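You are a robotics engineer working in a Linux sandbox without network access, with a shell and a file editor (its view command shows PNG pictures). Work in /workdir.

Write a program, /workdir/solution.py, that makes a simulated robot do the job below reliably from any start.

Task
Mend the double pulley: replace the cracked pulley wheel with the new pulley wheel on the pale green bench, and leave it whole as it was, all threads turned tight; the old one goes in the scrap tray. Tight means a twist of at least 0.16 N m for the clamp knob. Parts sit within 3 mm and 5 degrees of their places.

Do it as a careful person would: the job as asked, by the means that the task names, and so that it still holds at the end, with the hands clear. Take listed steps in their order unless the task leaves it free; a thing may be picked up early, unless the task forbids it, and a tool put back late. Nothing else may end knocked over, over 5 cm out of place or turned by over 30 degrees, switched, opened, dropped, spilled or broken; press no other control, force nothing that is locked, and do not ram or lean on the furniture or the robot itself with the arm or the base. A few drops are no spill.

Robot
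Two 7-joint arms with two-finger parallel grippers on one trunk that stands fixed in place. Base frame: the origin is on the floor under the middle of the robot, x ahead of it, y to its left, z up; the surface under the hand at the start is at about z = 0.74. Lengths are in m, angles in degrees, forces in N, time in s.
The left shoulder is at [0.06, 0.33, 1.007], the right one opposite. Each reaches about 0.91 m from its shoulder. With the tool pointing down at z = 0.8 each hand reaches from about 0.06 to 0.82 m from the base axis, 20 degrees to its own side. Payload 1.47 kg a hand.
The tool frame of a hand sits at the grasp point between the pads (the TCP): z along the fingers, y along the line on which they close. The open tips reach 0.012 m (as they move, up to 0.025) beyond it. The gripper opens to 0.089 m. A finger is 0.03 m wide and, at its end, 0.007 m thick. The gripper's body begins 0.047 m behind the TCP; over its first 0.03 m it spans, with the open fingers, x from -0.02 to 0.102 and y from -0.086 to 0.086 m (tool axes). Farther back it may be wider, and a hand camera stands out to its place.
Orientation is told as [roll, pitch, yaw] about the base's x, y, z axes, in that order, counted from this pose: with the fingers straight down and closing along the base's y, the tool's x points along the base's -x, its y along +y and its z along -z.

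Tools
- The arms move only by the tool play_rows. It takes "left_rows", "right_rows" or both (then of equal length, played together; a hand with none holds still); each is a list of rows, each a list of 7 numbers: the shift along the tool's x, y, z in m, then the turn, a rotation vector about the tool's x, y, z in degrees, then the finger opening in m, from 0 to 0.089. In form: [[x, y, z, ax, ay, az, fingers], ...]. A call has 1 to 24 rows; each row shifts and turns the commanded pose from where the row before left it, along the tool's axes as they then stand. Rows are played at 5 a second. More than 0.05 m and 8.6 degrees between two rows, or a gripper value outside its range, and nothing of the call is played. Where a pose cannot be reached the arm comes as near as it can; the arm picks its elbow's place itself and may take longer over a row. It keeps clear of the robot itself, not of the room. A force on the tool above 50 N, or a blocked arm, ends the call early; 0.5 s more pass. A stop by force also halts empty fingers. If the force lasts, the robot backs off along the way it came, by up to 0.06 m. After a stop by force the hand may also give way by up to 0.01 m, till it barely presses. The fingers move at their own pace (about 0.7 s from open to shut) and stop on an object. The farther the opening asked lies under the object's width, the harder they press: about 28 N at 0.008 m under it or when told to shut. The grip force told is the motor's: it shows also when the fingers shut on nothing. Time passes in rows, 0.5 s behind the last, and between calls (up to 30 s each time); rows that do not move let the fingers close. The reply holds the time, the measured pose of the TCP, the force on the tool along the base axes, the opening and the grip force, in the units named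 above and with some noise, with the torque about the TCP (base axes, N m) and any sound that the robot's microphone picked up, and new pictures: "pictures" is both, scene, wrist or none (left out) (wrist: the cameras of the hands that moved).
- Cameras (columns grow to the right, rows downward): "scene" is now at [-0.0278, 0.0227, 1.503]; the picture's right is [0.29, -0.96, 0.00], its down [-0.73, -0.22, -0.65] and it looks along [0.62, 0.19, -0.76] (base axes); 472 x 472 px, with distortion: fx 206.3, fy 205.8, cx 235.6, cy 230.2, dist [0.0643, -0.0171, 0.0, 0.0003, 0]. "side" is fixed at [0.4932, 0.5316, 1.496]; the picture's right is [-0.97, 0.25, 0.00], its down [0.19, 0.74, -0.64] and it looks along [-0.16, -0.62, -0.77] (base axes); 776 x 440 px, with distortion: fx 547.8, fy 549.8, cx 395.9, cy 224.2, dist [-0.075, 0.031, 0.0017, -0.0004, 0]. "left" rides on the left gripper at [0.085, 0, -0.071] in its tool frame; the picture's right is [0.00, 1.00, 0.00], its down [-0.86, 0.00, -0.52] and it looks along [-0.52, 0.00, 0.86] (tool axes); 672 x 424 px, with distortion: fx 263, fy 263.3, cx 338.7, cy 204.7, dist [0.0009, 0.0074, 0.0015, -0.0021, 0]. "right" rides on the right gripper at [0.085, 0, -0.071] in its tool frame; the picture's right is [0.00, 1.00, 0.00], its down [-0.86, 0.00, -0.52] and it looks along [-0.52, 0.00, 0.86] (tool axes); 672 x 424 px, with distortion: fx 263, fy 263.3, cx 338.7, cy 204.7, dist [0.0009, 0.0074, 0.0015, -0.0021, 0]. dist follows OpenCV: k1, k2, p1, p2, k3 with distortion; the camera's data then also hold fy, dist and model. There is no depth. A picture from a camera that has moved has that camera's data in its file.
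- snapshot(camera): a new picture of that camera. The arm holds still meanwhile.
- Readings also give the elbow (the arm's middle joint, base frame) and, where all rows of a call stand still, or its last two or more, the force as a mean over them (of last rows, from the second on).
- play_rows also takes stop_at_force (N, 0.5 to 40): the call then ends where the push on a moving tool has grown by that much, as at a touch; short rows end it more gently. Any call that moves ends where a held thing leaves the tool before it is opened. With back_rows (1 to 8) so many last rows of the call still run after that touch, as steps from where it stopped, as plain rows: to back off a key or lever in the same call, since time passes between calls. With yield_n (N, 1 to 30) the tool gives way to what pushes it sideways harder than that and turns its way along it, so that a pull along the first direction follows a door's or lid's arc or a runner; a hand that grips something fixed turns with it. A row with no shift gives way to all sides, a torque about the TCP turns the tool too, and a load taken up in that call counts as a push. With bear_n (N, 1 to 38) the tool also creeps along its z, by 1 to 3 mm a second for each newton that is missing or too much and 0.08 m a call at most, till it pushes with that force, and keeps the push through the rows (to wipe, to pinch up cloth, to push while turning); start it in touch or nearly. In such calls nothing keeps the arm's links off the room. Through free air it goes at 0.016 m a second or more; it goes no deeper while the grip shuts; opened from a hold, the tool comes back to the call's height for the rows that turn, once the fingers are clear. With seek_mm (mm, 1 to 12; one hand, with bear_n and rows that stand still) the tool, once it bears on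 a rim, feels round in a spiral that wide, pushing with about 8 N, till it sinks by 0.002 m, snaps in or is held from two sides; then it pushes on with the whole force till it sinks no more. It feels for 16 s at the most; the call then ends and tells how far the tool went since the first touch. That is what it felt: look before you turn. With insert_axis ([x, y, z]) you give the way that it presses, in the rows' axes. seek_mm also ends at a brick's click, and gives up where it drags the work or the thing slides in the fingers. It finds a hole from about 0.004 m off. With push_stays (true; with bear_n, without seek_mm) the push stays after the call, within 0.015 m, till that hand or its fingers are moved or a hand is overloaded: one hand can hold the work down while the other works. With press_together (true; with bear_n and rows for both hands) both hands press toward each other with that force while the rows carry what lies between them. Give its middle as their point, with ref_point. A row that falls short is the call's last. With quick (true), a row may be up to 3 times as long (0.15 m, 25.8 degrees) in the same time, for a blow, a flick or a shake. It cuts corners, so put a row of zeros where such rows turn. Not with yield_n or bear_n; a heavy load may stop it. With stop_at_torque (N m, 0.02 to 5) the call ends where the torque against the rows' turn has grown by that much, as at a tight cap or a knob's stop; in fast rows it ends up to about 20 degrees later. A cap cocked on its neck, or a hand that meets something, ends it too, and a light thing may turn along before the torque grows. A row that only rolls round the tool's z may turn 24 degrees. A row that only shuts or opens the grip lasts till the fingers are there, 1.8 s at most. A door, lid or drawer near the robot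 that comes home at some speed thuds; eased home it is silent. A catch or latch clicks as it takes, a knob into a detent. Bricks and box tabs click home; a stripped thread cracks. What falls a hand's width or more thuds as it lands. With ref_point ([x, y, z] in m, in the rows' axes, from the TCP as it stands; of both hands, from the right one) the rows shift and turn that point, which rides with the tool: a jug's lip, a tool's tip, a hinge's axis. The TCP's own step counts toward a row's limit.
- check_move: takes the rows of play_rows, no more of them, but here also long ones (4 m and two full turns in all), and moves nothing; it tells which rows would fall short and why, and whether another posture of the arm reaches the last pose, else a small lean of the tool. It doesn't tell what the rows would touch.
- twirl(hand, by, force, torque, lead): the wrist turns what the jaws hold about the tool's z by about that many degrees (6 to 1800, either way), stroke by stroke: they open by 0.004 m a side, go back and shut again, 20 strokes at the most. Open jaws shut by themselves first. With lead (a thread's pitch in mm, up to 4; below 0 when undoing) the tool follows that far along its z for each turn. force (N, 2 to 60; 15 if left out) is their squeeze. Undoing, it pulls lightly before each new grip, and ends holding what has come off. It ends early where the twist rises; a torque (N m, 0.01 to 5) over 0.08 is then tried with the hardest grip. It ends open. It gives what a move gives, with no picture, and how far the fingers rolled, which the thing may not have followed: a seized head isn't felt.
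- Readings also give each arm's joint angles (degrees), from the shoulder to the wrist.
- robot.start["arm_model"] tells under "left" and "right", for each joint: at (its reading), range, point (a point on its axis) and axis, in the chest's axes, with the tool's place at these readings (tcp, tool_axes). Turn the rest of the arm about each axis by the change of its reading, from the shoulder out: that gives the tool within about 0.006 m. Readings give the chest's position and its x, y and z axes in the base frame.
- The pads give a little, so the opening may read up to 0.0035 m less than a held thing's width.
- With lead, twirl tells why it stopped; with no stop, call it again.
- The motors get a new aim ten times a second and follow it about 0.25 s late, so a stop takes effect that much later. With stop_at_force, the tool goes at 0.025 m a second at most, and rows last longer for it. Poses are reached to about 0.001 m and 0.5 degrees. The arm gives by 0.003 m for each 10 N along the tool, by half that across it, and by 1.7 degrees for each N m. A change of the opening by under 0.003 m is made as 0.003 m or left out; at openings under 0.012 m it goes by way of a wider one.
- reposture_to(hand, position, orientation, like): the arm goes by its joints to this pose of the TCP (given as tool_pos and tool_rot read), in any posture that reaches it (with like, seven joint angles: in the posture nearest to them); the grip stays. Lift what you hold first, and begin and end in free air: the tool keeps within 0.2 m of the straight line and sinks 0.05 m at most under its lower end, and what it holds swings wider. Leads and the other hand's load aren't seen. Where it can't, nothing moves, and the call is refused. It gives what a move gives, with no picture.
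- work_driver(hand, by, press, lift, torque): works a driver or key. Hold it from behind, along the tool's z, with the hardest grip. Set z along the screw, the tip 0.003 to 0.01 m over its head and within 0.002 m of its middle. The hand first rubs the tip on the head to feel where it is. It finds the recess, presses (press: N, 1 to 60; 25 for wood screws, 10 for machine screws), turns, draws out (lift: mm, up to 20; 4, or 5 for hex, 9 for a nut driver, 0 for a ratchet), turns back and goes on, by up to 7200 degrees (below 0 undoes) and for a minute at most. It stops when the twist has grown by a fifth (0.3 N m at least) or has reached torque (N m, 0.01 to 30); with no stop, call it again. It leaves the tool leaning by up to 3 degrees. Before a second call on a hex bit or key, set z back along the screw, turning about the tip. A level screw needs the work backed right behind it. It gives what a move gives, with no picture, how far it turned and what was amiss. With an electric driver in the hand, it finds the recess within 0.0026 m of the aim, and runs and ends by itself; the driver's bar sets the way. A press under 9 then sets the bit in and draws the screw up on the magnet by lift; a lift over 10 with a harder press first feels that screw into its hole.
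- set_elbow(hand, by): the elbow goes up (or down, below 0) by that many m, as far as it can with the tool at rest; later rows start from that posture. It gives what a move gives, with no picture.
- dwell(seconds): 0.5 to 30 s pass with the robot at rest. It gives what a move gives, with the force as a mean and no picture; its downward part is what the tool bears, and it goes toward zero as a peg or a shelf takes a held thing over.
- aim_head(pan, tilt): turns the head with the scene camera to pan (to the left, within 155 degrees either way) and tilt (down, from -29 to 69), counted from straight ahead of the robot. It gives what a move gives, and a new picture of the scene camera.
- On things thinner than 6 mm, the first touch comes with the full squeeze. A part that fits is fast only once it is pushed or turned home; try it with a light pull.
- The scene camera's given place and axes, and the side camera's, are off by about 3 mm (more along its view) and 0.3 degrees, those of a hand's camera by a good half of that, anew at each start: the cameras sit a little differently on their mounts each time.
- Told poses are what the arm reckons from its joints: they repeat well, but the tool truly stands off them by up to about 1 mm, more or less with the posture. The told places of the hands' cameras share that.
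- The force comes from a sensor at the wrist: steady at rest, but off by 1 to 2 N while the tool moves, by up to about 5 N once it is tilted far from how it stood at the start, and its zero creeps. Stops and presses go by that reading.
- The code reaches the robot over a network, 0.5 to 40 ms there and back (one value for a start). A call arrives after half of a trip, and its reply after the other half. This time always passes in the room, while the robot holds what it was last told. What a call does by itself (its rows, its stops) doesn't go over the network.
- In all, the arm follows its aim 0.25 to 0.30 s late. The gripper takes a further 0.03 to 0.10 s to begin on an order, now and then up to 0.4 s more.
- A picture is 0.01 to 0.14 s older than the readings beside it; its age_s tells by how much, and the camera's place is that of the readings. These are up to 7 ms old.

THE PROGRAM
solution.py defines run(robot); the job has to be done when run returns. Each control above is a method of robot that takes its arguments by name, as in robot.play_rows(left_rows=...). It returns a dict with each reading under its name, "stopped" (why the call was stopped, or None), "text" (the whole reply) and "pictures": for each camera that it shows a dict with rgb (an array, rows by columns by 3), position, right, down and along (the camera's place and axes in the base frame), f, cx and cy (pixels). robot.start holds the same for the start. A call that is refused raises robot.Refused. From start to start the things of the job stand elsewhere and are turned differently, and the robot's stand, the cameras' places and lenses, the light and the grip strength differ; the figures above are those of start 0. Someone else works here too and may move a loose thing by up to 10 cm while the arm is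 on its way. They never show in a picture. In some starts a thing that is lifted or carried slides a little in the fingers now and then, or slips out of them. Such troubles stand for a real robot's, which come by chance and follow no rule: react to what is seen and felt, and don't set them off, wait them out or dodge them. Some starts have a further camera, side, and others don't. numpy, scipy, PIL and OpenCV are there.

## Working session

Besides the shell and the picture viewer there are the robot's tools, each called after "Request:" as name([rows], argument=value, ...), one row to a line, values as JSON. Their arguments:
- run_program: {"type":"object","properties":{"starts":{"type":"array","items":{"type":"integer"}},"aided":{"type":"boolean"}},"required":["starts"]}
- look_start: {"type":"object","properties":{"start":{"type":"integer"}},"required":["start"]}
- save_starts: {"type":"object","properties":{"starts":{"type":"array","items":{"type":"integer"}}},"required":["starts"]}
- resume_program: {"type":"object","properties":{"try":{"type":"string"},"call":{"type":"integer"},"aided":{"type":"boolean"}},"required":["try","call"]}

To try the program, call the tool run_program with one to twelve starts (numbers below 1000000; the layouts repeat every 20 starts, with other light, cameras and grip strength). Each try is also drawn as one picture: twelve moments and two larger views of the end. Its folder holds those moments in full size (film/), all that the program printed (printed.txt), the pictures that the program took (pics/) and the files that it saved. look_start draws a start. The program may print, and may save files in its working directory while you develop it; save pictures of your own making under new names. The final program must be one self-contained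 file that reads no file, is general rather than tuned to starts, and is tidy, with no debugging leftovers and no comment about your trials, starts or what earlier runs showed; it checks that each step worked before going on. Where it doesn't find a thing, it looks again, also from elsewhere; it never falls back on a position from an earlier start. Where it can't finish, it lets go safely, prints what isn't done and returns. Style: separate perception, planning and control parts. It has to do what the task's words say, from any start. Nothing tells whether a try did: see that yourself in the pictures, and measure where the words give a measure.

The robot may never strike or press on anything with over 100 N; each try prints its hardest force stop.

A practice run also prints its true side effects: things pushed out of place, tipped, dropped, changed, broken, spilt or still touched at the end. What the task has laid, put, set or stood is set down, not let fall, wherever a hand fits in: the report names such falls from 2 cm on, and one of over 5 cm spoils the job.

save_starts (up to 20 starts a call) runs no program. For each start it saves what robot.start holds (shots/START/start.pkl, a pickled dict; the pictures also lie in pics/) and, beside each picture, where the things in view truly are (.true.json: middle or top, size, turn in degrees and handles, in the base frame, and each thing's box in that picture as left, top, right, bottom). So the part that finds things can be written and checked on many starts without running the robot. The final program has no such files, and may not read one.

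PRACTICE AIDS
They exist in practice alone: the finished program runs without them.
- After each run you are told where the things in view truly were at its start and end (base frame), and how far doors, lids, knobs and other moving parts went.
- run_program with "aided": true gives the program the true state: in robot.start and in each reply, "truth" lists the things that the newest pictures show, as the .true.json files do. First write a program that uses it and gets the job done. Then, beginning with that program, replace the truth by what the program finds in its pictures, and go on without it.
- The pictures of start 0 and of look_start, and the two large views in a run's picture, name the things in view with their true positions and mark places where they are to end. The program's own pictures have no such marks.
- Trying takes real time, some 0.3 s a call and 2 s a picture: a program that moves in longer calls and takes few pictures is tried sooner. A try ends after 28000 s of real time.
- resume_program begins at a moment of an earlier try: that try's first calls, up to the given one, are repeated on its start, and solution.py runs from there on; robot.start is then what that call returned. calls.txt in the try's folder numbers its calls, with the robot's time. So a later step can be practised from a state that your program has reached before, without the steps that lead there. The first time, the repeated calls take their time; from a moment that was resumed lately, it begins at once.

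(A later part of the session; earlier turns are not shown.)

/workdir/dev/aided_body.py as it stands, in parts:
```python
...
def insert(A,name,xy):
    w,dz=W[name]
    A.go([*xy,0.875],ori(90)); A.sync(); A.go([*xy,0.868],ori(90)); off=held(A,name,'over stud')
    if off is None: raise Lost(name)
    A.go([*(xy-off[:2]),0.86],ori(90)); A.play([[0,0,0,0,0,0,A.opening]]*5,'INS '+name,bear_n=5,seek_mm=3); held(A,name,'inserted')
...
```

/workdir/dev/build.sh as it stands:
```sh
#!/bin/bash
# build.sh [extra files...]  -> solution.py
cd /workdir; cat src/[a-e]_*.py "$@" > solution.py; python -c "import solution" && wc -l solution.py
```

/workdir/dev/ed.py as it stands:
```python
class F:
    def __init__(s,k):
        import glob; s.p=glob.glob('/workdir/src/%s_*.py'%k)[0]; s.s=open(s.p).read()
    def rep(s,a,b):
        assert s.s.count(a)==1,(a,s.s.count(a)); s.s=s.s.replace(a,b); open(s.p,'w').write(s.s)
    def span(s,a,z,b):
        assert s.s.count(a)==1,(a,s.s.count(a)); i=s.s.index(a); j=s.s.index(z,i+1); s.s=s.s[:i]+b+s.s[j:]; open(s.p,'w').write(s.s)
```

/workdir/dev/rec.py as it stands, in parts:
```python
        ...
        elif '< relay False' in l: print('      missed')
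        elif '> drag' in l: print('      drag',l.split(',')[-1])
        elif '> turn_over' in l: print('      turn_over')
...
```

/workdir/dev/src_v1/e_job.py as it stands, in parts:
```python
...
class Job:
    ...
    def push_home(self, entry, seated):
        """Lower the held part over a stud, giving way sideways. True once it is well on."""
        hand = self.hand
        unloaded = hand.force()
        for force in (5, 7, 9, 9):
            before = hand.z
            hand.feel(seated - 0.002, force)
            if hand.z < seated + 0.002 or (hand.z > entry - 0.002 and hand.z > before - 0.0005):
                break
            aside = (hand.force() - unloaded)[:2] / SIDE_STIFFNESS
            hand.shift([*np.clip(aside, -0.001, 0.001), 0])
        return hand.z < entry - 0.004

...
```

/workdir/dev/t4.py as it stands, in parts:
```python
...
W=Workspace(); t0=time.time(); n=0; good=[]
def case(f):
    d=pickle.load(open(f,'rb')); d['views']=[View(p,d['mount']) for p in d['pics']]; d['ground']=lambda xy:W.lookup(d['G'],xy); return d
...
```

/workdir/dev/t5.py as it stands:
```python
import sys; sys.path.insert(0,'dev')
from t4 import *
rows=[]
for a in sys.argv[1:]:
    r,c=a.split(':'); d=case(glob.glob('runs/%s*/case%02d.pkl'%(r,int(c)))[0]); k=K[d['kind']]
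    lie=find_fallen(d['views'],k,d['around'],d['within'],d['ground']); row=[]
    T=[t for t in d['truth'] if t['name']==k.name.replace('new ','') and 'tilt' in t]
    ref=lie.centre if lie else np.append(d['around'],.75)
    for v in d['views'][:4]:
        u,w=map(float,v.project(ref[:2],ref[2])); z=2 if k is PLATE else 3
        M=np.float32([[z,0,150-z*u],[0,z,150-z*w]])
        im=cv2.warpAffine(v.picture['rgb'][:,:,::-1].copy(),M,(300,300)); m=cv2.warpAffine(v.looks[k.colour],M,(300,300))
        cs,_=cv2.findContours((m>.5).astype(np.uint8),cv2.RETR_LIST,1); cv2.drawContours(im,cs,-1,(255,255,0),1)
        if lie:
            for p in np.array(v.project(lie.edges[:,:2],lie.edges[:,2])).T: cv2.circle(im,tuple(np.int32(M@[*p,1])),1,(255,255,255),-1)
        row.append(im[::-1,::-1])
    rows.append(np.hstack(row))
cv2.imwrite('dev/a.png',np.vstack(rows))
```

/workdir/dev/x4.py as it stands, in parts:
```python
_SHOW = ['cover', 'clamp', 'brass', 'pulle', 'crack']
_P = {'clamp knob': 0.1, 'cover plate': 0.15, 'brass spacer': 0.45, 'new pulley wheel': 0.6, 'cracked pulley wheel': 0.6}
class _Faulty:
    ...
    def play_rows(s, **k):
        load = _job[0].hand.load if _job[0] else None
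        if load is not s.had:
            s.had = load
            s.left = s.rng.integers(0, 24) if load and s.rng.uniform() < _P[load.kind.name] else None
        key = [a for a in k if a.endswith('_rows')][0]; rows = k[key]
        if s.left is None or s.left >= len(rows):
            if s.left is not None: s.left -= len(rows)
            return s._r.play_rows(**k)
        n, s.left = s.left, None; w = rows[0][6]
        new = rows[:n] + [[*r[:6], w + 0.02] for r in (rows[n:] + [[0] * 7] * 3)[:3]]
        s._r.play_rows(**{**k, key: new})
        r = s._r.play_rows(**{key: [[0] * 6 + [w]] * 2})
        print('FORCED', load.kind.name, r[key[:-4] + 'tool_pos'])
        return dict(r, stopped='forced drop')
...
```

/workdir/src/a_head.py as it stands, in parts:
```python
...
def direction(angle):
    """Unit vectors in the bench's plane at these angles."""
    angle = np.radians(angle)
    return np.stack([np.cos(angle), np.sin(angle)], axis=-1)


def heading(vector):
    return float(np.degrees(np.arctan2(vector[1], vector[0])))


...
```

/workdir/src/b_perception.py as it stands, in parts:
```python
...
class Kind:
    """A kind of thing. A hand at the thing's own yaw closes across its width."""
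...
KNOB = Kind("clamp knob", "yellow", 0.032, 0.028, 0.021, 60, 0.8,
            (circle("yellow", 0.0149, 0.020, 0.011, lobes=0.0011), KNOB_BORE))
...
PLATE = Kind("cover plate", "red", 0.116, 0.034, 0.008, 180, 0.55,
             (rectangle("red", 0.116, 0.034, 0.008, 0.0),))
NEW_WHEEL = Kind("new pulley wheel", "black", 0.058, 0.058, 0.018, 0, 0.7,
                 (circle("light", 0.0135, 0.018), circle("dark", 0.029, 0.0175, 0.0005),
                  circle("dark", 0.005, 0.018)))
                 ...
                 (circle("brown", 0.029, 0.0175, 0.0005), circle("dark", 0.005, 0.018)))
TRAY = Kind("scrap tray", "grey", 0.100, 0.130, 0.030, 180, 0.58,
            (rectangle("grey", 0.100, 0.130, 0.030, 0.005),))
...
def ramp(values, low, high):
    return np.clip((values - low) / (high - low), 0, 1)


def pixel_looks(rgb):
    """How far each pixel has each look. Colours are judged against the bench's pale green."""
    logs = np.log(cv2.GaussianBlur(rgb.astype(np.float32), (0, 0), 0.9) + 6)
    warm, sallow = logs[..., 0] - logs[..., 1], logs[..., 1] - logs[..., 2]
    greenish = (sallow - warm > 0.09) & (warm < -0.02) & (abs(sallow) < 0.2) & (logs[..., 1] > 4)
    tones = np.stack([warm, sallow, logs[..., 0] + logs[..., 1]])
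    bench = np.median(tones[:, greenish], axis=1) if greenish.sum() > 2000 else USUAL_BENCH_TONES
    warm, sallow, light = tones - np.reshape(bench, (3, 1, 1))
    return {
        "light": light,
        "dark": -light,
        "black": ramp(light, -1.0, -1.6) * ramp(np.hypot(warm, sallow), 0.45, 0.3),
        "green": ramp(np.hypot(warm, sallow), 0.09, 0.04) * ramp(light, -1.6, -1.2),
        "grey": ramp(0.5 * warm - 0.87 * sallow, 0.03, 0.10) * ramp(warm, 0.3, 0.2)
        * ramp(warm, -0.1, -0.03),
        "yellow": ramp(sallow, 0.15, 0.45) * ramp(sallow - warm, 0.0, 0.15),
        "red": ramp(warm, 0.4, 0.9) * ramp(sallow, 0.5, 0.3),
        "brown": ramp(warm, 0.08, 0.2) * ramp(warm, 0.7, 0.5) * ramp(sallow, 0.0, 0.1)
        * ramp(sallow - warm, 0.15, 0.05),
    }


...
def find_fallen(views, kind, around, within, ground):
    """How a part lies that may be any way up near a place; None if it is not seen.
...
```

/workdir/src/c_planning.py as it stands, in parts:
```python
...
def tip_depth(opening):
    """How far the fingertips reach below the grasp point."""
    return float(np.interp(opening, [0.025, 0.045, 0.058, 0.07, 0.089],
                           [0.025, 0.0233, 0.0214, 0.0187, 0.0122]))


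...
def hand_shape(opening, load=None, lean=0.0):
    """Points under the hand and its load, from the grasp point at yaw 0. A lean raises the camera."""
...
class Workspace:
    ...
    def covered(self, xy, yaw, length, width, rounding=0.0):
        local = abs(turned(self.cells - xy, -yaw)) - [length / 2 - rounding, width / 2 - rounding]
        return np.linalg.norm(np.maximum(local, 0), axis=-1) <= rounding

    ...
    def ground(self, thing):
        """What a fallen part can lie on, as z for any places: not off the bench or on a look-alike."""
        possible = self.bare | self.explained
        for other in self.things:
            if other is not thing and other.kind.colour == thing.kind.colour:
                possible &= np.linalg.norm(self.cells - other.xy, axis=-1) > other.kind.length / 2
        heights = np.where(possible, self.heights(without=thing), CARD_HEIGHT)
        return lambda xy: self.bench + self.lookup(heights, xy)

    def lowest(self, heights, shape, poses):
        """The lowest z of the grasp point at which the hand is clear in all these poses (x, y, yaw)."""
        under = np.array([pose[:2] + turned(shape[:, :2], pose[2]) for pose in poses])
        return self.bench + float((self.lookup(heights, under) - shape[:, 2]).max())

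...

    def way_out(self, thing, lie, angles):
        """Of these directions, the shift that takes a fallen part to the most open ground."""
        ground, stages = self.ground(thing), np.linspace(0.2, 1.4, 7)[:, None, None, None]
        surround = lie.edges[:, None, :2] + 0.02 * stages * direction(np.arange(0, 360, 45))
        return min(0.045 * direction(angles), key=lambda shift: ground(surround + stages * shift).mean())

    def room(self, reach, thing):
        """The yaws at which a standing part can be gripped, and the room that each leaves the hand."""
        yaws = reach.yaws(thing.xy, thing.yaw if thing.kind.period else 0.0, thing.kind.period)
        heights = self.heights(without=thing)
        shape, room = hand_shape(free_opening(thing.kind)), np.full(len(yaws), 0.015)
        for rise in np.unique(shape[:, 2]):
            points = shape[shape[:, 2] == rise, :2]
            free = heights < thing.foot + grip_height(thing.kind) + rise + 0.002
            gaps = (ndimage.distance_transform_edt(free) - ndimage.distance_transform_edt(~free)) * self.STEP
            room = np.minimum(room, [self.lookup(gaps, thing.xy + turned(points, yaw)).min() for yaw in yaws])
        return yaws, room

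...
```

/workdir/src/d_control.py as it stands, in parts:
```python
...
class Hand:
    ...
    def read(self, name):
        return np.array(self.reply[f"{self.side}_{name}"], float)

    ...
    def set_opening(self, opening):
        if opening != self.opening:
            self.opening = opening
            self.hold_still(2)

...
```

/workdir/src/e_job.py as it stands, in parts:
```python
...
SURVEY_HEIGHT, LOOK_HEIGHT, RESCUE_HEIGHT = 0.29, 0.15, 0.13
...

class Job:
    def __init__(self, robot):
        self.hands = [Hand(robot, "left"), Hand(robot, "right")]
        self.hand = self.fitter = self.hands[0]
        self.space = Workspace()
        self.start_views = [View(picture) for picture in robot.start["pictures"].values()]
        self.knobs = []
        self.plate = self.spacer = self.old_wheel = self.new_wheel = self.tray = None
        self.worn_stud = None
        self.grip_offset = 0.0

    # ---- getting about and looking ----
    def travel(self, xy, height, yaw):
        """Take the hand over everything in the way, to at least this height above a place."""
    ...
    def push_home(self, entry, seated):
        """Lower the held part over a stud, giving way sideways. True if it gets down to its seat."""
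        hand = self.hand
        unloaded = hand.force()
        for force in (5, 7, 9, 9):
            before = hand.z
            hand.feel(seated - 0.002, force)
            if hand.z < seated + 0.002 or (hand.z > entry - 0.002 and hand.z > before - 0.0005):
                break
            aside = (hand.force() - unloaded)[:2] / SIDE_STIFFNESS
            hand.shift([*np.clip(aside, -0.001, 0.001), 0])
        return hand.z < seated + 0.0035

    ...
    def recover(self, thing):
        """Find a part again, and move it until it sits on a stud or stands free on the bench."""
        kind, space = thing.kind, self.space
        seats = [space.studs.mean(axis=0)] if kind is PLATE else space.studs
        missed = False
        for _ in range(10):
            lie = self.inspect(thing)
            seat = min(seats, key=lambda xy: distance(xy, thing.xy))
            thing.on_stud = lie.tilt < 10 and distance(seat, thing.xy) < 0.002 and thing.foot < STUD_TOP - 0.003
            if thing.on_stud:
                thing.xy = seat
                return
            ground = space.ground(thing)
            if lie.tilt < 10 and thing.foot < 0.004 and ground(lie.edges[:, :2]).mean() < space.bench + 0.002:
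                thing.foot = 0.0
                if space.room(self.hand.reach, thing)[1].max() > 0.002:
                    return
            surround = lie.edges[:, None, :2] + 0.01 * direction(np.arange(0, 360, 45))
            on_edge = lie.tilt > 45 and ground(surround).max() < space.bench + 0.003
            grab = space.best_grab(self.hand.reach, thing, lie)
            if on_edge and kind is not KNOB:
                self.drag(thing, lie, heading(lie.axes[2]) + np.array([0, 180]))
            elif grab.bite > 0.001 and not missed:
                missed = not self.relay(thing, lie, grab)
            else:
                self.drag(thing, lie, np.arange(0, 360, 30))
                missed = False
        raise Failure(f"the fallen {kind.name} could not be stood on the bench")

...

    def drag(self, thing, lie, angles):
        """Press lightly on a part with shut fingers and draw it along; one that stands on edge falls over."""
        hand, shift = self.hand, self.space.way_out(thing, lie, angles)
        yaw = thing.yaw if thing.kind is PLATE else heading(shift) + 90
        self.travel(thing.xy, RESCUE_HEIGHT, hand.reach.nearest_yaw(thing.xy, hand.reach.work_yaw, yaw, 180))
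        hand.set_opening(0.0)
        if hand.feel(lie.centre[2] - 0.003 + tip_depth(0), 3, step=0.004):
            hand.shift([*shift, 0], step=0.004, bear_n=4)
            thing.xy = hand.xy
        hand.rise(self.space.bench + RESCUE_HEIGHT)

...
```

```bash
cd /workdir && python dev/rec.py 022 | cut -c1-170 | grep -v '\^\^'
```

```text
== runs/022_start46
168 FORCED clamp knob [0.3525, 0.0298, 0.7755]
218 FORCED cracked pulley wheel [0.4702, 0.0903, 0.8253]
   234  .4704 .0904 .7781 y0 tilt1 to147 s.58 | .470 .090 .779 t0
242 FORCED cracked pulley wheel [0.4351, 0.0179, 0.8732]
   267  .4698 .0901 .7782 y-15 tilt2 to-170 s.60 | .470 .090 .779 t0
274 FORCED cracked pulley wheel [0.4704, 0.0904, 0.8306]
   289  .4698 .0901 .7783 y105 tilt2 to-113 s.58 | .470 .090 .779 t0
299 FORCED cracked pulley wheel [0.4006, -0.0544, 0.8852]
   316   .3817 -.0952  .7531 y16 tilt3 to-87 s.79 | .381 -.095 .753 t180
      drag [  0  30  60  90 120 150 180 210 240 270 300 330]) 
   332   .4034 -.0582  .754  y-105 tilt5 to-132 s.75 | .403 -.058 .753 t180
      drag [  0  30  60  90 120 150 180 210 240 270 300 330]) 
   350   .3821 -.0967  .7531 y72 tilt2 to53 s.72 | .382 -.097 .753 t180
      drag [  0  30  60  90 120 150 180 210 240 270 300 330]) 
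   367   .4042 -.0592  .7532 y55 tilt3 to-171 s.77 | .404 -.059 .753 t180
      drag [  0  30  60  90 120 150 180 210 240 270 300 330]) 
   385   .3822 -.0971  .7533 y-108 tilt4 to81 s.70 | .382 -.097 .753 t180
      drag [  0  30  60  90 120 150 180 210 240 270 300 330]) 
   402   .4046 -.0591  .754  y164 tilt6 to-134 s.76 | .404 -.059 .753 t180
      drag [  0  30  60  90 120 150 180 210 240 270 300 330]) 
   420   .382  -.0975  .7534 y-168 tilt2 to97 s.69 | .382 -.098 .753 t180
      drag [  0  30  60  90 120 150 180 210 240 270 300 330]) 
   438   .4042 -.0609  .7537 y95 tilt5 to-115 s.78 | .404 -.061 .753 t180
      drag [  0  30  60  90 120 150 180 210 240 270 300 330]) 
   457   .3832 -.0984  .7531 y36 tilt4 to88 s.64 | .383 -.099 .753 t180
      drag [  0  30  60  90 120 150 180 210 240 270 300 330]) 
   475   .4052 -.0613  .7533 y8 tilt4 to169 s.80 | .405 -.061 .753 t180
      drag [  0  30  60  90 120 150 180 210 240 270 300 330]) 
480 Stopped: the fallen cracked pulley wheel could not be stood on the bench. Not done: lay the cracked wheel in the tray; fit the new wheel; put back the spacer and the 
== runs/022_start47
   179 play t_rows=7 t 296.9 [0.5158, 0.03, 0.8632] [-0.1, -0.3, 90.0] in row 1 (left hand): the held thing left the tool; the commanded pose is now the 
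   191  .5197 .0309 .7985 y90 tilt12 to170 s.70 | .520 .030 .802 t0
      relay  y90 l0 o0.045 b0.0150) 
   216  .3124 .0495 .7428 y89 tilt0 to-25 s.72 | .313 .050 .744 t0
228 FORCED cover plate [0.3123, 0.0533, 0.7813]
   241  .3152 .0505 .7427 y91 tilt0 to113 s.71 | .315 .050 .744 t0
266 FORCED brass spacer [0.4356, 0.1814, 0.8637]
   279  .4253 .1511 .7443 y-144 tilt9 to-82 s.76 | .426 .151 .745 t0
294 FORCED brass spacer [0.4402, 0.1857, 0.7958]
   308  .4393 .184  .7439 y-37 tilt3 to-17 s.76 | .440 .184 .745 t0
367 FORCED new pulley wheel [0.5193, -0.0094, 0.8572]
   390   .3792 -.0742  .7848 y-87 tilt49 to95 s.49 | .520 .070 .779 t0 ; .520 -.010 .779 t0
      relay  y95 l0 o0.068 b0.0150) 
      missed
   408   .3865 -.0738  .7847 y-158 tilt51 to95 s.47 | 
      drag [  0  30  60  90 120 150 180 210 240 270 300 330]) 
   423   .3885 -.0738  .7849 y-145 tilt51 to96 s.48 | 
      relay  y96 l0 o0.068 b0.0150) 
      missed
   442   .3854 -.0734  .7844 y-20 tilt50 to96 s.49 | 
      drag [  0  30  60  90 120 150 180 210 240 270 300 330]) 
   458   .3676 -.0743  .7838 y137 tilt49 to95 s.47 | 
      relay  y95 l0 o0.068 b0.0132) 
      missed
   476   .3839 -.0729  .7847 y115 tilt49 to95 s.49 | 
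      drag [  0  30  60  90 120 150 180 210 240 270 300 330]) 
   492   .3876 -.0738  .7851 y-114 tilt51 to96 s.48 | 
      relay  y96 l0 o0.068 b0.0150) 
      missed
526 Stopped: the new pulley wheel is not to be seen. Not done: fit the new wheel; put back the spacer and the plate; screw both knobs tight.
```

```bash
cd /workdir && ls runs/022_start47/*.pkl | wc -l; python dev/t5.py 022_start47:6 022_start47:1 && python - <<'E'
import sys; sys.path.insert(0,'dev')
from t4 import *
d=case('runs/022_start47/case06.pkl'); rows=[]
for v in d['views'][:2]:
    rows.append(np.hstack([v.picture['rgb'][::-1,::-1,::-1],cv2.applyColorMap(np.uint8(ramp(v.looks['light'],0,-3)*255)[::-1,::-1].copy(),cv2.COLORMAP_JET)]))
a=cv2.imread('dev/a.png'); b=cv2.resize(np.vstack(rows),None,fx=1200/1344,fy=1200/1344)
cv2.imwrite('dev/a.png',np.vstack([a,b]))
E
```

```text
16
```

View /workdir/dev/a.png

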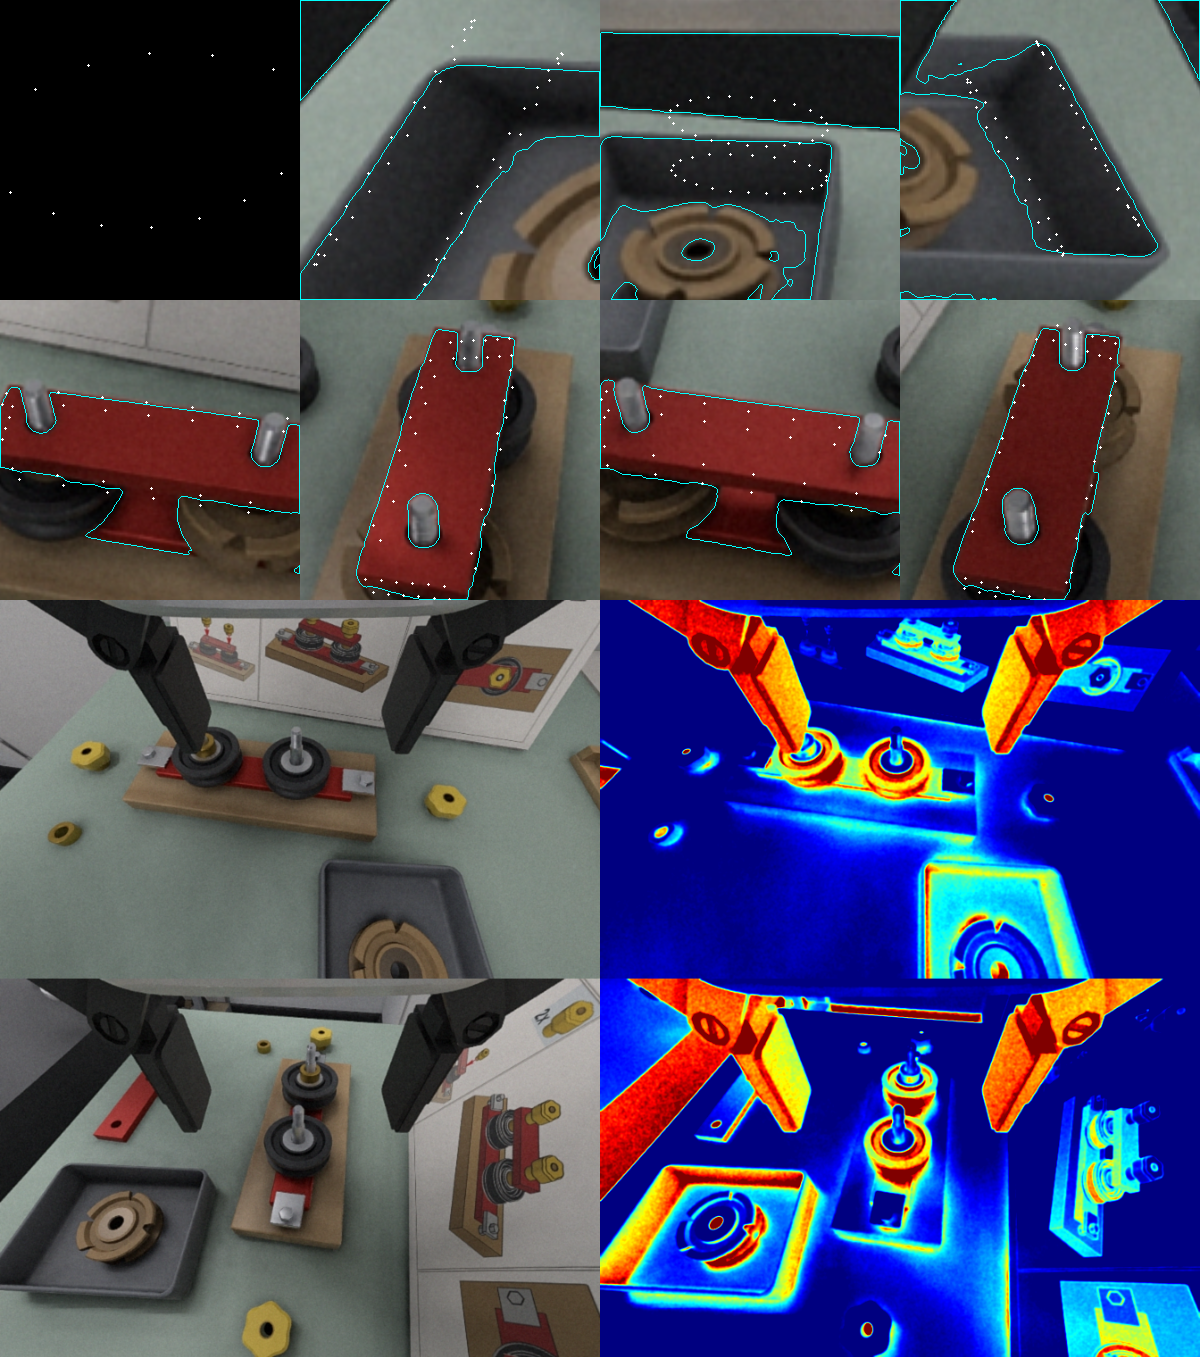

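```bash
cd /workdir && python - <<'E'
import sys; sys.path.insert(0,'dev')
from ed import F
F('b').rep('Kind("scrap tray", "grey", ','Kind("scrap tray", "black", ')
F('b').rep('ramp(light, -1.0, -1.6)','ramp(light, -1.1, -1.7)')
c=F('c')
c.rep("possible &= np.linalg.norm(self.cells - other.xy, axis=-1) > other.kind.length / 2","possible &= ~self.covered(other.xy, other.yaw, other.kind.length, other.kind.width)")
c.span("    def way_out","    def room(",'''    def way_out(self, thing, lie, shifts):
        """Of these shifts, the one that takes a fallen part to the most open ground without climbing."""
        ground, stages = self.ground(thing), np.linspace(0.25, 1, 4)[:, None, None, None]
        surround = lie.edges[:, None, :2] + 0.025 * stages * direction(np.arange(0, 360, 45))
        return min(shifts, key=lambda shift: ground(surround + shift).mean()
                   + ground(lie.edges[:, None, :2] + stages * shift).mean())

''')
e=F('e')
e.rep("self.drag(thing, lie, heading(lie.axes[2]) + np.array([0, 180]))","self.drag(thing, lie, (0.01 + kind.width / 2) * direction(heading(lie.axes[2]) + np.array([0, 180])))")
e.rep("self.drag(thing, lie, np.arange(0, 360, 30))","self.drag(thing, lie, DRAGS)")
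e.rep("def drag(self, thing, lie, angles)","def drag(self, thing, lie, shifts)")
e.rep("way_out(thing, lie, angles)","way_out(thing, lie, shifts)")
e.rep("\n\n\nclass Job:","\nDRAGS = np.concatenate([length * direction(np.arange(0, 360, 30)) for length in (0.045, 0.03, 0.015)])\n\n\nclass Job:")
e.rep("return hand.z < seated + 0.0035","return hand.z < (entry + seated) / 2")
e.rep("True if it gets down to its seat.","True once it is well on.")
s=open('dev/rec.py').read().replace("elif '> drag' in l: print('      drag',l.split(',')[-1])","elif '< way_out' in l: print('      drag',l.split('way_out')[-1])"); open('dev/rec.py','w').write(s)
from t4 import *
d=case('runs/022_start47/case06.pkl'); print(d['around'])
d['G'][W.covered(np.array([.386,-.096]),-85,.1,.13)]=1.02
for w in (.15,.03):
    l=find_fallen(d['views'],NEW_WHEEL,d['around'],w,d['ground']); print(l and (l.centre*1e3,l.tilt,l.score))
E
```

```text
[ 0.5 -0. ]
(array([519.7, -10. , 777.1]), 0.8798517376050685, np.float64(0.5225278229357692))
(array([519.7, -10.2, 777. ]), 0.7197649920004966, np.float64(0.5227858788104037))
```

```bash
cd /workdir && sed -i "s/'brass spacer': 0.45, 'new pulley wheel': 0.6, 'cracked pulley wheel': 0.6/'brass spacer': 0.35, 'new pulley wheel': 0.5, 'cracked pulley wheel': 0.5/; s/s.rng.integers(0, 24)/s.rng.integers(3, 20)/" dev/x4.py && dev/build.sh dev/trace.py dev/x2.py dev/x4.py
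```

```text
1456 solution.py
```

Request:
run_program(starts=[48,49,50,51,52], aided=true)

```text
start 48: the program ran to its end; ended at 1229 s after 684 calls; force stops 0; side effects: none; picture: runs/023_start48/film.png
truly, at the start (base frame, m): cover plate middle [0.47, 0.18, 0.802], turned -90.0 degrees; pulley wheel middle [0.47, 0.22, 0.779], turned -90.0 degrees; pulley wheel middle [0.36, 0.235, 0.749], turned -68.0 degrees; clamp knob middle [0.47, 0.22, 0.817], turned -90.0 degrees; clamp knob middle [0.47, 0.14, 0.817], turned -90.0 degrees; cracked pulley wheel middle [0.47, 0.14, 0.779], turned -90.0 degrees; scrap tray top [0.441, -0.02, 0.744], turned -103.0 degrees; scrap tray middle [0.441, -0.02, 0.755], turned -103.0 degrees; ribbed roller middle [0.352, -0.175, 0.768], turned -90.0 degrees; ribbed roller middle [0.43, -0.175, 0.768], turned -90.0 degrees; leaflet middle [0.657, 0.193, 0.873], turned -87.0 degrees; smooth roller middle [0.508, -0.175, 0.768], turned -90.0 degrees; knobbly roller middle [0.352, -0.245, 0.768], turned -90.0 degrees; knobbly roller middle [0.43, -0.245, 0.768], turned -90.0 degrees; ribbed roller middle [0.508, -0.245, 0.768], turned -90.0 degrees; light switch rocker middle [0.783, 0.2, 1.143], turned to 7.0 degrees (shut -7.0, open 7.0)
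truly, at the end (base frame, m): cover plate middle [0.471, 0.18, 0.802], turned -90.0 degrees; pulley wheel middle [0.47, 0.22, 0.779], turned -90.0 degrees; pulley wheel middle [0.47, 0.14, 0.779], turned -68.0 degrees; clamp knob middle [0.47, 0.22, 0.817], turned -19.0 degrees; clamp knob middle [0.47, 0.14, 0.817], turned 103.0 degrees; cracked pulley wheel middle [0.442, -0.018, 0.753], turned -104.0 degrees; scrap tray top [0.441, -0.02, 0.744], turned -103.0 degrees; ribbed roller middle [0.352, -0.315, 0.768], turned -90.0 degrees; keeper rail middle [0.322, -0.48, 0.747], turned -88.0 degrees; keeper rail middle [0.27, -0.48, 0.747], turned -92.0 degrees; knobbly roller middle [0.43, -0.315, 0.768], turned -90.0 degrees; roller frame middle [0.465, -0.48, 0.766], turned -90.0 degrees; knobbly roller middle [0.352, -0.245, 0.768], turned -90.0 degrees; knobbly roller middle [0.43, -0.245, 0.768], turned -90.0 degrees; knobbly roller middle [0.508, -0.315, 0.768], turned -90.0 degrees; roller axle middle [0.42, -0.631, 0.762], turned -90.0 degrees
truly, parts that move: light switch rocker turns from -7 (shut) to 7 (open) degrees: 7 at the start, 7 to 7 on the way, 7 at the end
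                                                                                                                                                                                                                                                                                                                                                                                                                                                                                                                                                                                                                                                                                                                                                                                                                                                                                                                                                                                                                                                                                                                                                                                                                                                                                                                                                                                                                                                                                                                                                                                                                                                                                                                                                                                                                                                                                                                                                                                                                                                                                                                                                                                                                                                                                                                                                                                                                                                                                                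                                                                                                  .

start 49: the program ran to its end; ended at 1407 s after 652 calls; force stops 0; side effects: none; picture: runs/023_start49/film.png
truly, at the start (base frame, m): cover plate middle [0.57, 0.08, 0.802], turned -90.0 degrees; pulley wheel middle [0.57, 0.12, 0.779], turned -90.0 degrees; pulley wheel middle [0.587, 0.323, 0.749], turned 83.0 degrees; clamp knob middle [0.57, 0.12, 0.817], turned -90.0 degrees; clamp knob middle [0.57, 0.04, 0.817], turned -90.0 degrees; cracked pulley wheel middle [0.57, 0.04, 0.779], turned -90.0 degrees; scrap tray top [0.405, -0.031, 0.744], turned -102.0 degrees; ribbed roller middle [0.452, -0.275, 0.768], turned -90.0 degrees; ribbed roller middle [0.53, -0.275, 0.768], turned -90.0 degrees; scrap tray middle [0.405, -0.031, 0.755], turned -102.0 degrees; knobbly roller middle [0.452, -0.345, 0.768], turned -90.0 degrees; knobbly roller middle [0.53, -0.345, 0.768], turned -90.0 degrees; smooth roller middle [0.608, -0.275, 0.768], turned -90.0 degrees; ribbed roller middle [0.608, -0.345, 0.768], turned -90.0 degrees; ribbed roller middle [0.452, -0.415, 0.768], turned -90.0 degrees; knobbly roller middle [0.53, -0.415, 0.768], turned -90.0 degrees
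truly, at the end (base frame, m): cover plate middle [0.392, 0.126, 0.744], turned -90.0 degrees; pulley wheel middle [0.57, 0.12, 0.779], turned -90.0 degrees; brass spacer middle [0.57, 0.12, 0.793], turned -90.0 degrees; pulley wheel middle [0.587, 0.323, 0.749], turned 83.0 degrees; brass spacer middle [0.553, 0.25, 0.745], turned 55.0 degrees; clamp knob middle [0.572, -0.095, 0.75], turned 150.0 degrees; clamp knob middle [0.469, 0.182, 0.75], turned 90.0 degrees; cracked pulley wheel middle [0.57, 0.04, 0.779], turned -90.0 degrees; scrap tray top [0.405, -0.031, 0.744], turned -102.0 degrees; ribbed roller middle [0.452, -0.415, 0.768], turned -90.0 degrees; knobbly roller middle [0.452, -0.345, 0.768], turned -90.0 degrees; ribbed roller middle [0.452, -0.275, 0.768], turned -90.0 degrees; keeper rail middle [0.37, -0.58, 0.747], turned -92.0 degrees; knobbly roller middle [0.53, -0.415, 0.768], turned -90.0 degrees; keeper rail middle [0.422, -0.58, 0.747], turned -88.0 degrees; knobbly roller middle [0.53, -0.345, 0.768], turned -90.0 degrees
                                                                                                                                                                                                                                                                                                                                                                                                                                                                                                                                                                                                                                                                                                                                                                                                                                                                                                                                                                                                                                                                                                                                                                                                                                                                                                                                                                                 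                                                                                                                                                                                                                                                                                                                                                                                                                                                                                                                                                                                                                                                                                                                                                                                                                                                                                                                                                                                                                                                                                                                                                                                                                 .

start 50: the program ran to its end; ended at 828 s after 383 calls; force stops 0; side effects: none; picture: runs/023_start50/film.png
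truly, at the start (base frame, m): cover plate middle [0.52, 0.13, 0.802], turned -90.0 degrees; pulley wheel middle [0.52, 0.17, 0.779], turned -90.0 degrees; pulley wheel middle [0.545, 0.306, 0.749], turned -99.0 degrees; clamp knob middle [0.52, 0.17, 0.817], turned -90.0 degrees; clamp knob middle [0.52, 0.09, 0.817], turned -90.0 degrees; cracked pulley wheel middle [0.52, 0.09, 0.779], turned -90.0 degrees; scrap tray top [0.455, -0.047, 0.744], turned -120.0 degrees; scrap tray middle [0.455, -0.047, 0.755], turned -120.0 degrees; ribbed roller middle [0.402, -0.225, 0.768], turned -90.0 degrees; ribbed roller middle [0.48, -0.225, 0.768], turned -90.0 degrees; knobbly roller middle [0.402, -0.295, 0.768], turned -90.0 degrees; smooth roller middle [0.558, -0.225, 0.768], turned -90.0 degrees; knobbly roller middle [0.48, -0.295, 0.768], turned -90.0 degrees; ribbed roller middle [0.558, -0.295, 0.768], turned -90.0 degrees; ribbed roller middle [0.402, -0.365, 0.768], turned -90.0 degrees; knobbly roller middle [0.48, -0.365, 0.768], turned -90.0 degrees
truly, at the end (base frame, m): cover plate middle [0.393, 0.122, 0.744], turned -90.0 degrees; pulley wheel middle [0.52, 0.17, 0.779], turned -90.0 degrees; brass spacer middle [0.52, 0.17, 0.793], turned -90.0 degrees; pulley wheel middle [0.545, 0.306, 0.749], turned -99.0 degrees; brass spacer middle [0.462, 0.115, 0.745], turned -107.0 degrees; clamp knob middle [0.416, 0.233, 0.75], turned 90.0 degrees; clamp knob middle [0.457, 0.301, 0.75], turned 90.0 degrees; cracked pulley wheel middle [0.52, 0.09, 0.779], turned -90.0 degrees; scrap tray top [0.455, -0.047, 0.744], turned -120.0 degrees; ribbed roller middle [0.402, -0.365, 0.768], turned -90.0 degrees; knobbly roller middle [0.402, -0.295, 0.768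], turned -90.0 degrees; keeper rail middle [0.32, -0.53, 0.747], turned -92.0 degrees; knobbly roller middle [0.48, -0.365, 0.768], turned -90.0 degrees; keeper rail middle [0.372, -0.53, 0.747], turned -88.0 degrees; knobbly roller middle [0.48, -0.295, 0.768], turned -90.0 degrees; ribbed roller middle [0.402, -0.225, 0.768], turned -90.0 degrees
                                                                                                                                                                                                                                                                                                                                                                                                                                                                                                                                                                                                                                                                                                                                                                                                                                                                                                                                                                                                                                                                                                                                                                                                                                                                                                                                                                                                                                                                                                                                                                                                                                                                                                                                                                                                                                                                                                                                                                                                                                                                                                                                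                                                                                                                                                                                                                                                                                                                                                                                                                                                                  .

start 51: the program ran to its end; ended at 857 s after 529 calls; force stops 0; side effects: none; picture: runs/023_start51/film.png
truly, at the start (base frame, m): cover plate middle [0.52, -0.02, 0.802], turned -90.0 degrees; pulley wheel middle [0.52, 0.02, 0.779], turned -90.0 degrees; pulley wheel middle [0.359, -0.071, 0.749], turned -177.0 degrees; clamp knob middle [0.52, 0.02, 0.817], turned -90.0 degrees; clamp knob middle [0.52, -0.06, 0.817], turned -90.0 degrees; cracked pulley wheel middle [0.52, -0.06, 0.779], turned -90.0 degrees; scrap tray top [0.426, -0.248, 0.744], turned -87.0 degrees; ribbed roller middle [0.48, -0.375, 0.768], turned -90.0 degrees; smooth roller middle [0.558, -0.375, 0.768], turned -90.0 degrees; ribbed roller middle [0.402, -0.375, 0.768], turned -90.0 degrees; scrap tray middle [0.426, -0.248, 0.755], turned -87.0 degrees; knobbly roller middle [0.48, -0.445, 0.768], turned -90.0 degrees; ribbed roller middle [0.558, -0.445, 0.768], turned -90.0 degrees; knobbly roller middle [0.402, -0.445, 0.768], turned -90.0 degrees; knobbly roller middle [0.48, -0.515, 0.768], turned -90.0 degrees; knobbly roller middle [0.558, -0.515, 0.768], turned -90.0 degrees
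truly, at the end (base frame, m): cover plate middle [0.52, -0.02, 0.802], turned -90.0 degrees; pulley wheel middle [0.52, 0.02, 0.779], turned -90.0 degrees; pulley wheel middle [0.52, -0.059, 0.779], turned -177.0 degrees; clamp knob middle [0.52, 0.02, 0.817], turned 99.0 degrees; clamp knob middle [0.52, -0.06, 0.817], turned 100.0 degrees; cracked pulley wheel middle [0.426, -0.247, 0.753], turned -88.0 degrees; scrap tray top [0.426, -0.248, 0.744], turned -87.0 degrees; knobbly roller middle [0.402, -0.445, 0.768], turned -90.0 degrees; ribbed roller middle [0.402, -0.375, 0.768], turned -90.0 degrees; ribbed roller middle [0.402, -0.515, 0.768], turned -90.0 degrees; knobbly roller middle [0.48, -0.445, 0.768], turned -90.0 degrees; ribbed roller middle [0.48, -0.375, 0.768], turned -90.0 degrees; knobbly roller middle [0.48, -0.515, 0.768], turned -90.0 degrees; scrap tray middle [0.426, -0.248, 0.755], turned -87.0 degrees; ribbed roller middle [0.558, -0.445, 0.768], turned -90.0 degrees; smooth roller middle [0.558, -0.375, 0.768], turned -90.0 degrees
                                                                                                                                                                                                                                                                                                                                                                                                                                                                                                                                                                                                                                                                                                                                                                                                                                                                                                                                                                                                                                                                                                                                                                                                                                                                                                                                                                     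                                                                                                                                                                                                                                                                                                                                                                                                                                                                                                                                                                                                                                                                                                                                                                                                                                                                                                                                                                                                                                                                                                                                                                                                                             .

start 52: the program ran to its end; ended at 874 s after 517 calls; force stops 0; side effects: none; picture: runs/023_start52/film.png
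truly, at the start (base frame, m): cover plate middle [0.52, 0.18, 0.802], turned -90.0 degrees; pulley wheel middle [0.52, 0.22, 0.779], turned -90.0 degrees; pulley wheel middle [0.39, 0.312, 0.749], turned -70.0 degrees; clamp knob middle [0.52, 0.22, 0.817], turned -90.0 degrees; clamp knob middle [0.52, 0.14, 0.817], turned -90.0 degrees; cracked pulley wheel middle [0.52, 0.14, 0.779], turned -90.0 degrees; scrap tray top [0.399, 0.016, 0.744], turned -104.0 degrees; ribbed roller middle [0.48, -0.175, 0.768], turned -90.0 degrees; ribbed roller middle [0.402, -0.175, 0.768], turned -90.0 degrees; smooth roller middle [0.558, -0.175, 0.768], turned -90.0 degrees; knobbly roller middle [0.48, -0.245, 0.768], turned -90.0 degrees; knobbly roller middle [0.402, -0.245, 0.768], turned -90.0 degrees; scrap tray middle [0.399, 0.016, 0.755], turned -104.0 degrees; ribbed roller middle [0.558, -0.245, 0.768], turned -90.0 degrees; knobbly roller middle [0.48, -0.315, 0.768], turned -90.0 degrees; ribbed roller middle [0.402, -0.315, 0.768], turned -90.0 degrees
truly, at the end (base frame, m): cover plate middle [0.52, 0.179, 0.802], turned -90.0 degrees; pulley wheel middle [0.52, 0.22, 0.779], turned -90.0 degrees; pulley wheel middle [0.52, 0.14, 0.779], turned -70.0 degrees; clamp knob middle [0.52, 0.22, 0.817], turned 99.0 degrees; clamp knob middle [0.52, 0.14, 0.817], turned 162.0 degrees; cracked pulley wheel middle [0.399, 0.017, 0.753], turned -99.0 degrees; scrap tray top [0.399, 0.015, 0.744], turned -104.0 degrees; keeper rail middle [0.32, -0.48, 0.747], turned -92.0 degrees; ribbed roller middle [0.402, -0.315, 0.768], turned -90.0 degrees; keeper rail middle [0.372, -0.48, 0.747], turned -88.0 degrees; knobbly roller middle [0.48, -0.315, 0.768], turned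 -90.0 degrees; knobbly roller middle [0.402, -0.245, 0.768], turned -90.0 degrees; roller frame middle [0.515, -0.48, 0.766], turned -90.0 degrees; knobbly roller middle [0.48, -0.245, 0.768], turned -90.0 degrees; knobbly roller middle [0.558, -0.315, 0.768], turned -90.0 degrees; ribbed roller middle [0.402, -0.175, 0.768], turned -90.0 degrees
                                                                                                                                                                                                                                                                                                                                                                                                                                                                                                                                                                                                                                                                                                                                                                                                                                                                                                                                                                                                                                                                                                                                                                                                                                                                                                                                                                                                                                                                                                                                                                                                                                                                                                                                                                                                                                                                                                                                                                                                                                                                                                                                  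                                                                                                                                                                                                                                                                                                                                                                                                                                                                .
```

```bash
cd /workdir && python dev/rec.py 023 | cut -c1-130 | grep -v '\^\^' | grep -v "from its seat" | awk '/^==/{n=0} n++<32'
```

```text
== runs/023_start48
   182 play t_rows=7 _force=25 t 307.1 [0.4693, 0.1805, 0.8538] [-0.1, 0.0, 90.0] in row 7 (left hand): the held thing left the to
   194  .4689 .1803 .7981 y91 tilt12 to-8 s.65 | .469 .181 .802 t0
      relay  y91 l0 o0.045 b0.0150) 
   220  .2711 .1708 .7424 y-90 tilt1 to-176 s.68 | .272 .170 .744 t0
331 FORCED cover plate [0.3571, 0.1716, 0.8626]
   353  .2607 .1625 .7556 y-92 tilt85 to178 s.54 | .263 .162 .757 t90
      drag  [-0.027  0.001]
   367  .2456 .1637 .7424 y-92 tilt0 to-157 s.68 | 
408 FORCED clamp knob [0.4696, 0.2209, 0.8659]
   437  .3444 .1594 .7504 y-131 tilt59 to-1 s.80 | .346 .159 .752 t56
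      relay  y89 l0 o0.038 b0.0101) 
   461  .3343 .0812 .7505 y30 tilt61 to-59 s.80 | .336 .080 .752 t56
      relay  y121 l-20 o0.042 b0.0051) 
   485  .336  .068  .7485 y60 tilt1 to122 s.77 | .337 .068 .750 t0
678 The pulley is mended.
== runs/023_start49
195 FORCED brass spacer [0.5701, 0.0405, 0.8582]
   209  .5705 .0401 .7921 y178 tilt4 to93 s.52 | .570 .120 .793 t0 ; .570 .040 .793 t0
217 FORCED brass spacer [0.5696, 0.0404, 0.8586]
   231  .5704 .0403 .7931 y-28 tilt10 to77 s.51 | .570 .120 .793 t0 ; .570 .040 .793 t0
      relay  y92 l0 o0.030 b0.0043) 
240 FORCED brass spacer [0.5482, 0.2498, 0.85]
   253  .548  .2494 .7448 y-141 tilt10 to-103 s.68 | .548 .249 .745 t0
      relay  y89 l0 o0.030 b0.0040) 
   278  .5487 .2499 .7452 y-77 tilt15 to-152 s.68 | .548 .250 .745 t0
      relay  y118 l0 o0.032 b0.0044) 
288 FORCED brass spacer [0.5484, 0.251, 0.8471]
   302  .5396 .2117 .7494 y41 tilt88 to-50 s.73 | .540 .212 .749 t90
      drag  [0.039  0.0225]
   318  .5519 .2217 .7487 y35 tilt89 to124 s.70 | .551 .221 .749 t90
      drag  [-0.0111  0.0166]
   333  .5425 .2348 .7452 y93 tilt18 to-141 s.68 | .542 .235 .745 t180
      relay  y129 l0 o0.032 b0.0044) 
   357  .5498 .2511 .7451 y-25 tilt14 to-163 s.67 | 
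      relay  y85 l0 o0.031 b0.0043) 
   383  .5485 .2506 .7449 y133 tilt11 to109 s.67 | 
      relay  y93 l0 o0.030 b0.0041) 
393 FORCED brass spacer [0.5438, 0.2502, 0.8424]
   407  .5408 .2541 .7486 y-74 tilt89 to-163 s.62 | .541 .254 .749 t90
      drag  [-0.0192 -0.0058]
   421  .5352 .2525 .7451 y-113 tilt16 to32 s.67 | .535 .253 .745 t180
      relay  y122 l0 o0.032 b0.0043) 
   448  .5477 .25   .7451 y68 tilt14 to-146 s.67 | 
      relay  y88 l0 o0.031 b0.0043) 
458 FORCED brass spacer [0.5485, 0.2501, 0.8467]
   473  .5512 .2563 .7453 y-48 tilt15 to36 s.66 | .551 .256 .745 t0
      relay  y126 l0 o0.032 b0.0045) 
== runs/023_start50
199 FORCED brass spacer [0.4343, 0.1622, 0.864]
   220  .4885 .1196 .7634 y-144 tilt0 to-99 s.73 | .488 .119 .763 t0
      drag  [-0.045  0.   ]
   234  .4624 .1151 .7442 y-5 tilt4 to168 s.78 | .520 .170 .793 t0 ; .462 .115 .745 t0
      drag  [-0.0225 -0.039 ]
   249  .4626 .1147 .7446 y-142 tilt8 to119 s.78 | .462 .115 .745 t0
      drag  [-0.0225 -0.039 ]
   265  .4626 .115  .7447 y-31 tilt9 to121 s.77 | .462 .115 .745 t0
      drag  [-0.0225  0.039 ]
   282  .4625 .1152 .7445 y-128 tilt6 to-166 s.81 | .462 .115 .745 t0
      drag  [-0.0225  0.039 ]
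   299  .4623 .1151 .7444 y104 tilt7 to-123 s.80 | .462 .115 .745 t0
      drag  [-0.0225 -0.039 ]
   316  .4624 .1149 .7445 y-19 tilt8 to89 s.77 | .462 .115 .745 t0
      drag  [-0.0225 -0.039 ]
   335  .4624 .115  .7448 y-23 tilt10 to100 s.77 | .462 .115 .745 t0
      drag  [-0.0225  0.039 ]
   354  .4622 .115  .7446 y70 tilt8 to-101 s.81 | .462 .115 .745 t0
      drag  [-0.0225 -0.039 ]
   373  .4625 .1149 .7446 y-39 tilt8 to91 s.76 | .462 .115 .745 t0
      drag  [-0.0225  0.039 ]
379 Stopped: the fallen brass spacer could not be stood on the bench. Not done: take off the knobs, the plate and the spacer; lay 
== runs/023_start51
259 FORCED brass spacer [0.5205, 0.1498, 0.7808]
   273  .5178 .1477 .7437 y-143 tilt2 to-64 s.67 | .518 .148 .745 t0
523 The pulley is mended.
== runs/023_start52
211 FORCED cracked pulley wheel [0.5193, 0.14, 0.8401]
   224  .5189 .1398 .7774 y156 tilt2 to-179 s.62 | .520 .140 .779 t0
512 The pulley is mended.
```

```bash
cd /workdir && grep -A7 "> drag" runs/023_start50/printed.txt | grep "_force=3" | cut -c1-100 | head -3; python - <<'E'
import sys; sys.path.insert(0,'dev')
from ed import F
c=F('c')
c.span("        options = [(lie.centre, yaw, 0, 0.0)","        if kind is KNOB and",'''        options = [(lie.centre, yaw, 0, 0.0) for yaw in yaws]
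        for yaw in yaws:
            along = 0.03 * lie.axes[0] if kind is PLATE else 0.008 * np.append(direction(yaw), 0)
            options += [(lie.centre + along, yaw, 0, -0.001), (lie.centre - along, yaw, 0, -0.001)]
''')
c.rep("    def room(self",'''    def pressing_pose(self, reach, thing, lie):
        """A pose (x, y, yaw) near a fallen part's middle in which shut fingers get down on to it."""
        heights, shape = ndimage.maximum_filter(self.heights(without=thing), 3), hand_shape(0.0)
        places = [thing.xy, *(thing.xy + 0.35 * thing.kind.width * direction(np.arange(0, 360, 45)))]
        yaws = sorted(reach.yaws(thing.xy, thing.yaw, 45), key=lambda yaw: abs(yaw - reach.work_yaw))
        return min((np.append(xy, yaw) for xy in places for yaw in yaws),
                   key=lambda pose: max(self.lowest(heights, shape, [pose]), lie.centre[2] + tip_depth(0)))

    def room(self''')
e=F('e')
e.span("        hand, shift = self.hand, self.space.way_out","        hand.set_opening(0.0)",'''        hand, shift = self.hand, self.space.way_out(thing, lie, shifts)
        pose = self.space.pressing_pose(hand.reach, thing, lie)
        self.travel(pose[:2], RESCUE_HEIGHT, pose[2])
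''')
e.rep('''            thing.on_stud = lie.tilt < 10 and''','''            level = lie.tilt < 25 and np.ptp(lie.edges[:, 2]) < kind.height + 0.008
            thing.on_stud = level and''')
e.rep("if lie.tilt < 10 and thing.foot < 0.004","if level and thing.foot < 0.003")
E
sed -i "s/^_P = .*/_P = {'clamp knob': 0.12, 'cover plate': 0.1, 'brass spacer': 0.35, 'new pulley wheel': 0.65, 'cracked pulley wheel': 0.6}/; s/s.rng.integers(3, 20)/s.rng.integers(4, 16)/" dev/x4.py && dev/build.sh dev/trace.py dev/x2.py dev/x4.py
```

```text
223 play t_rows=22 _force=3 t 393.7 [0.4897, 0.1203, 0.7923] [0.2, -0.2, 90.1] F [0.6, -0.2, 0.6] T 
237 play t_rows=24 _force=3 t 438.4 [0.4627, 0.1151, 0.7823] [-0.2, 0.1, 150.1] F [0.2, 0.0, -0.1] T
252 play t_rows=24 _force=3 t 485.7 [0.4628, 0.1151, 0.7824] [0.0, -0.2, 150.4] F [-0.5, 0.7, 0.9] T
1466 solution.py
```

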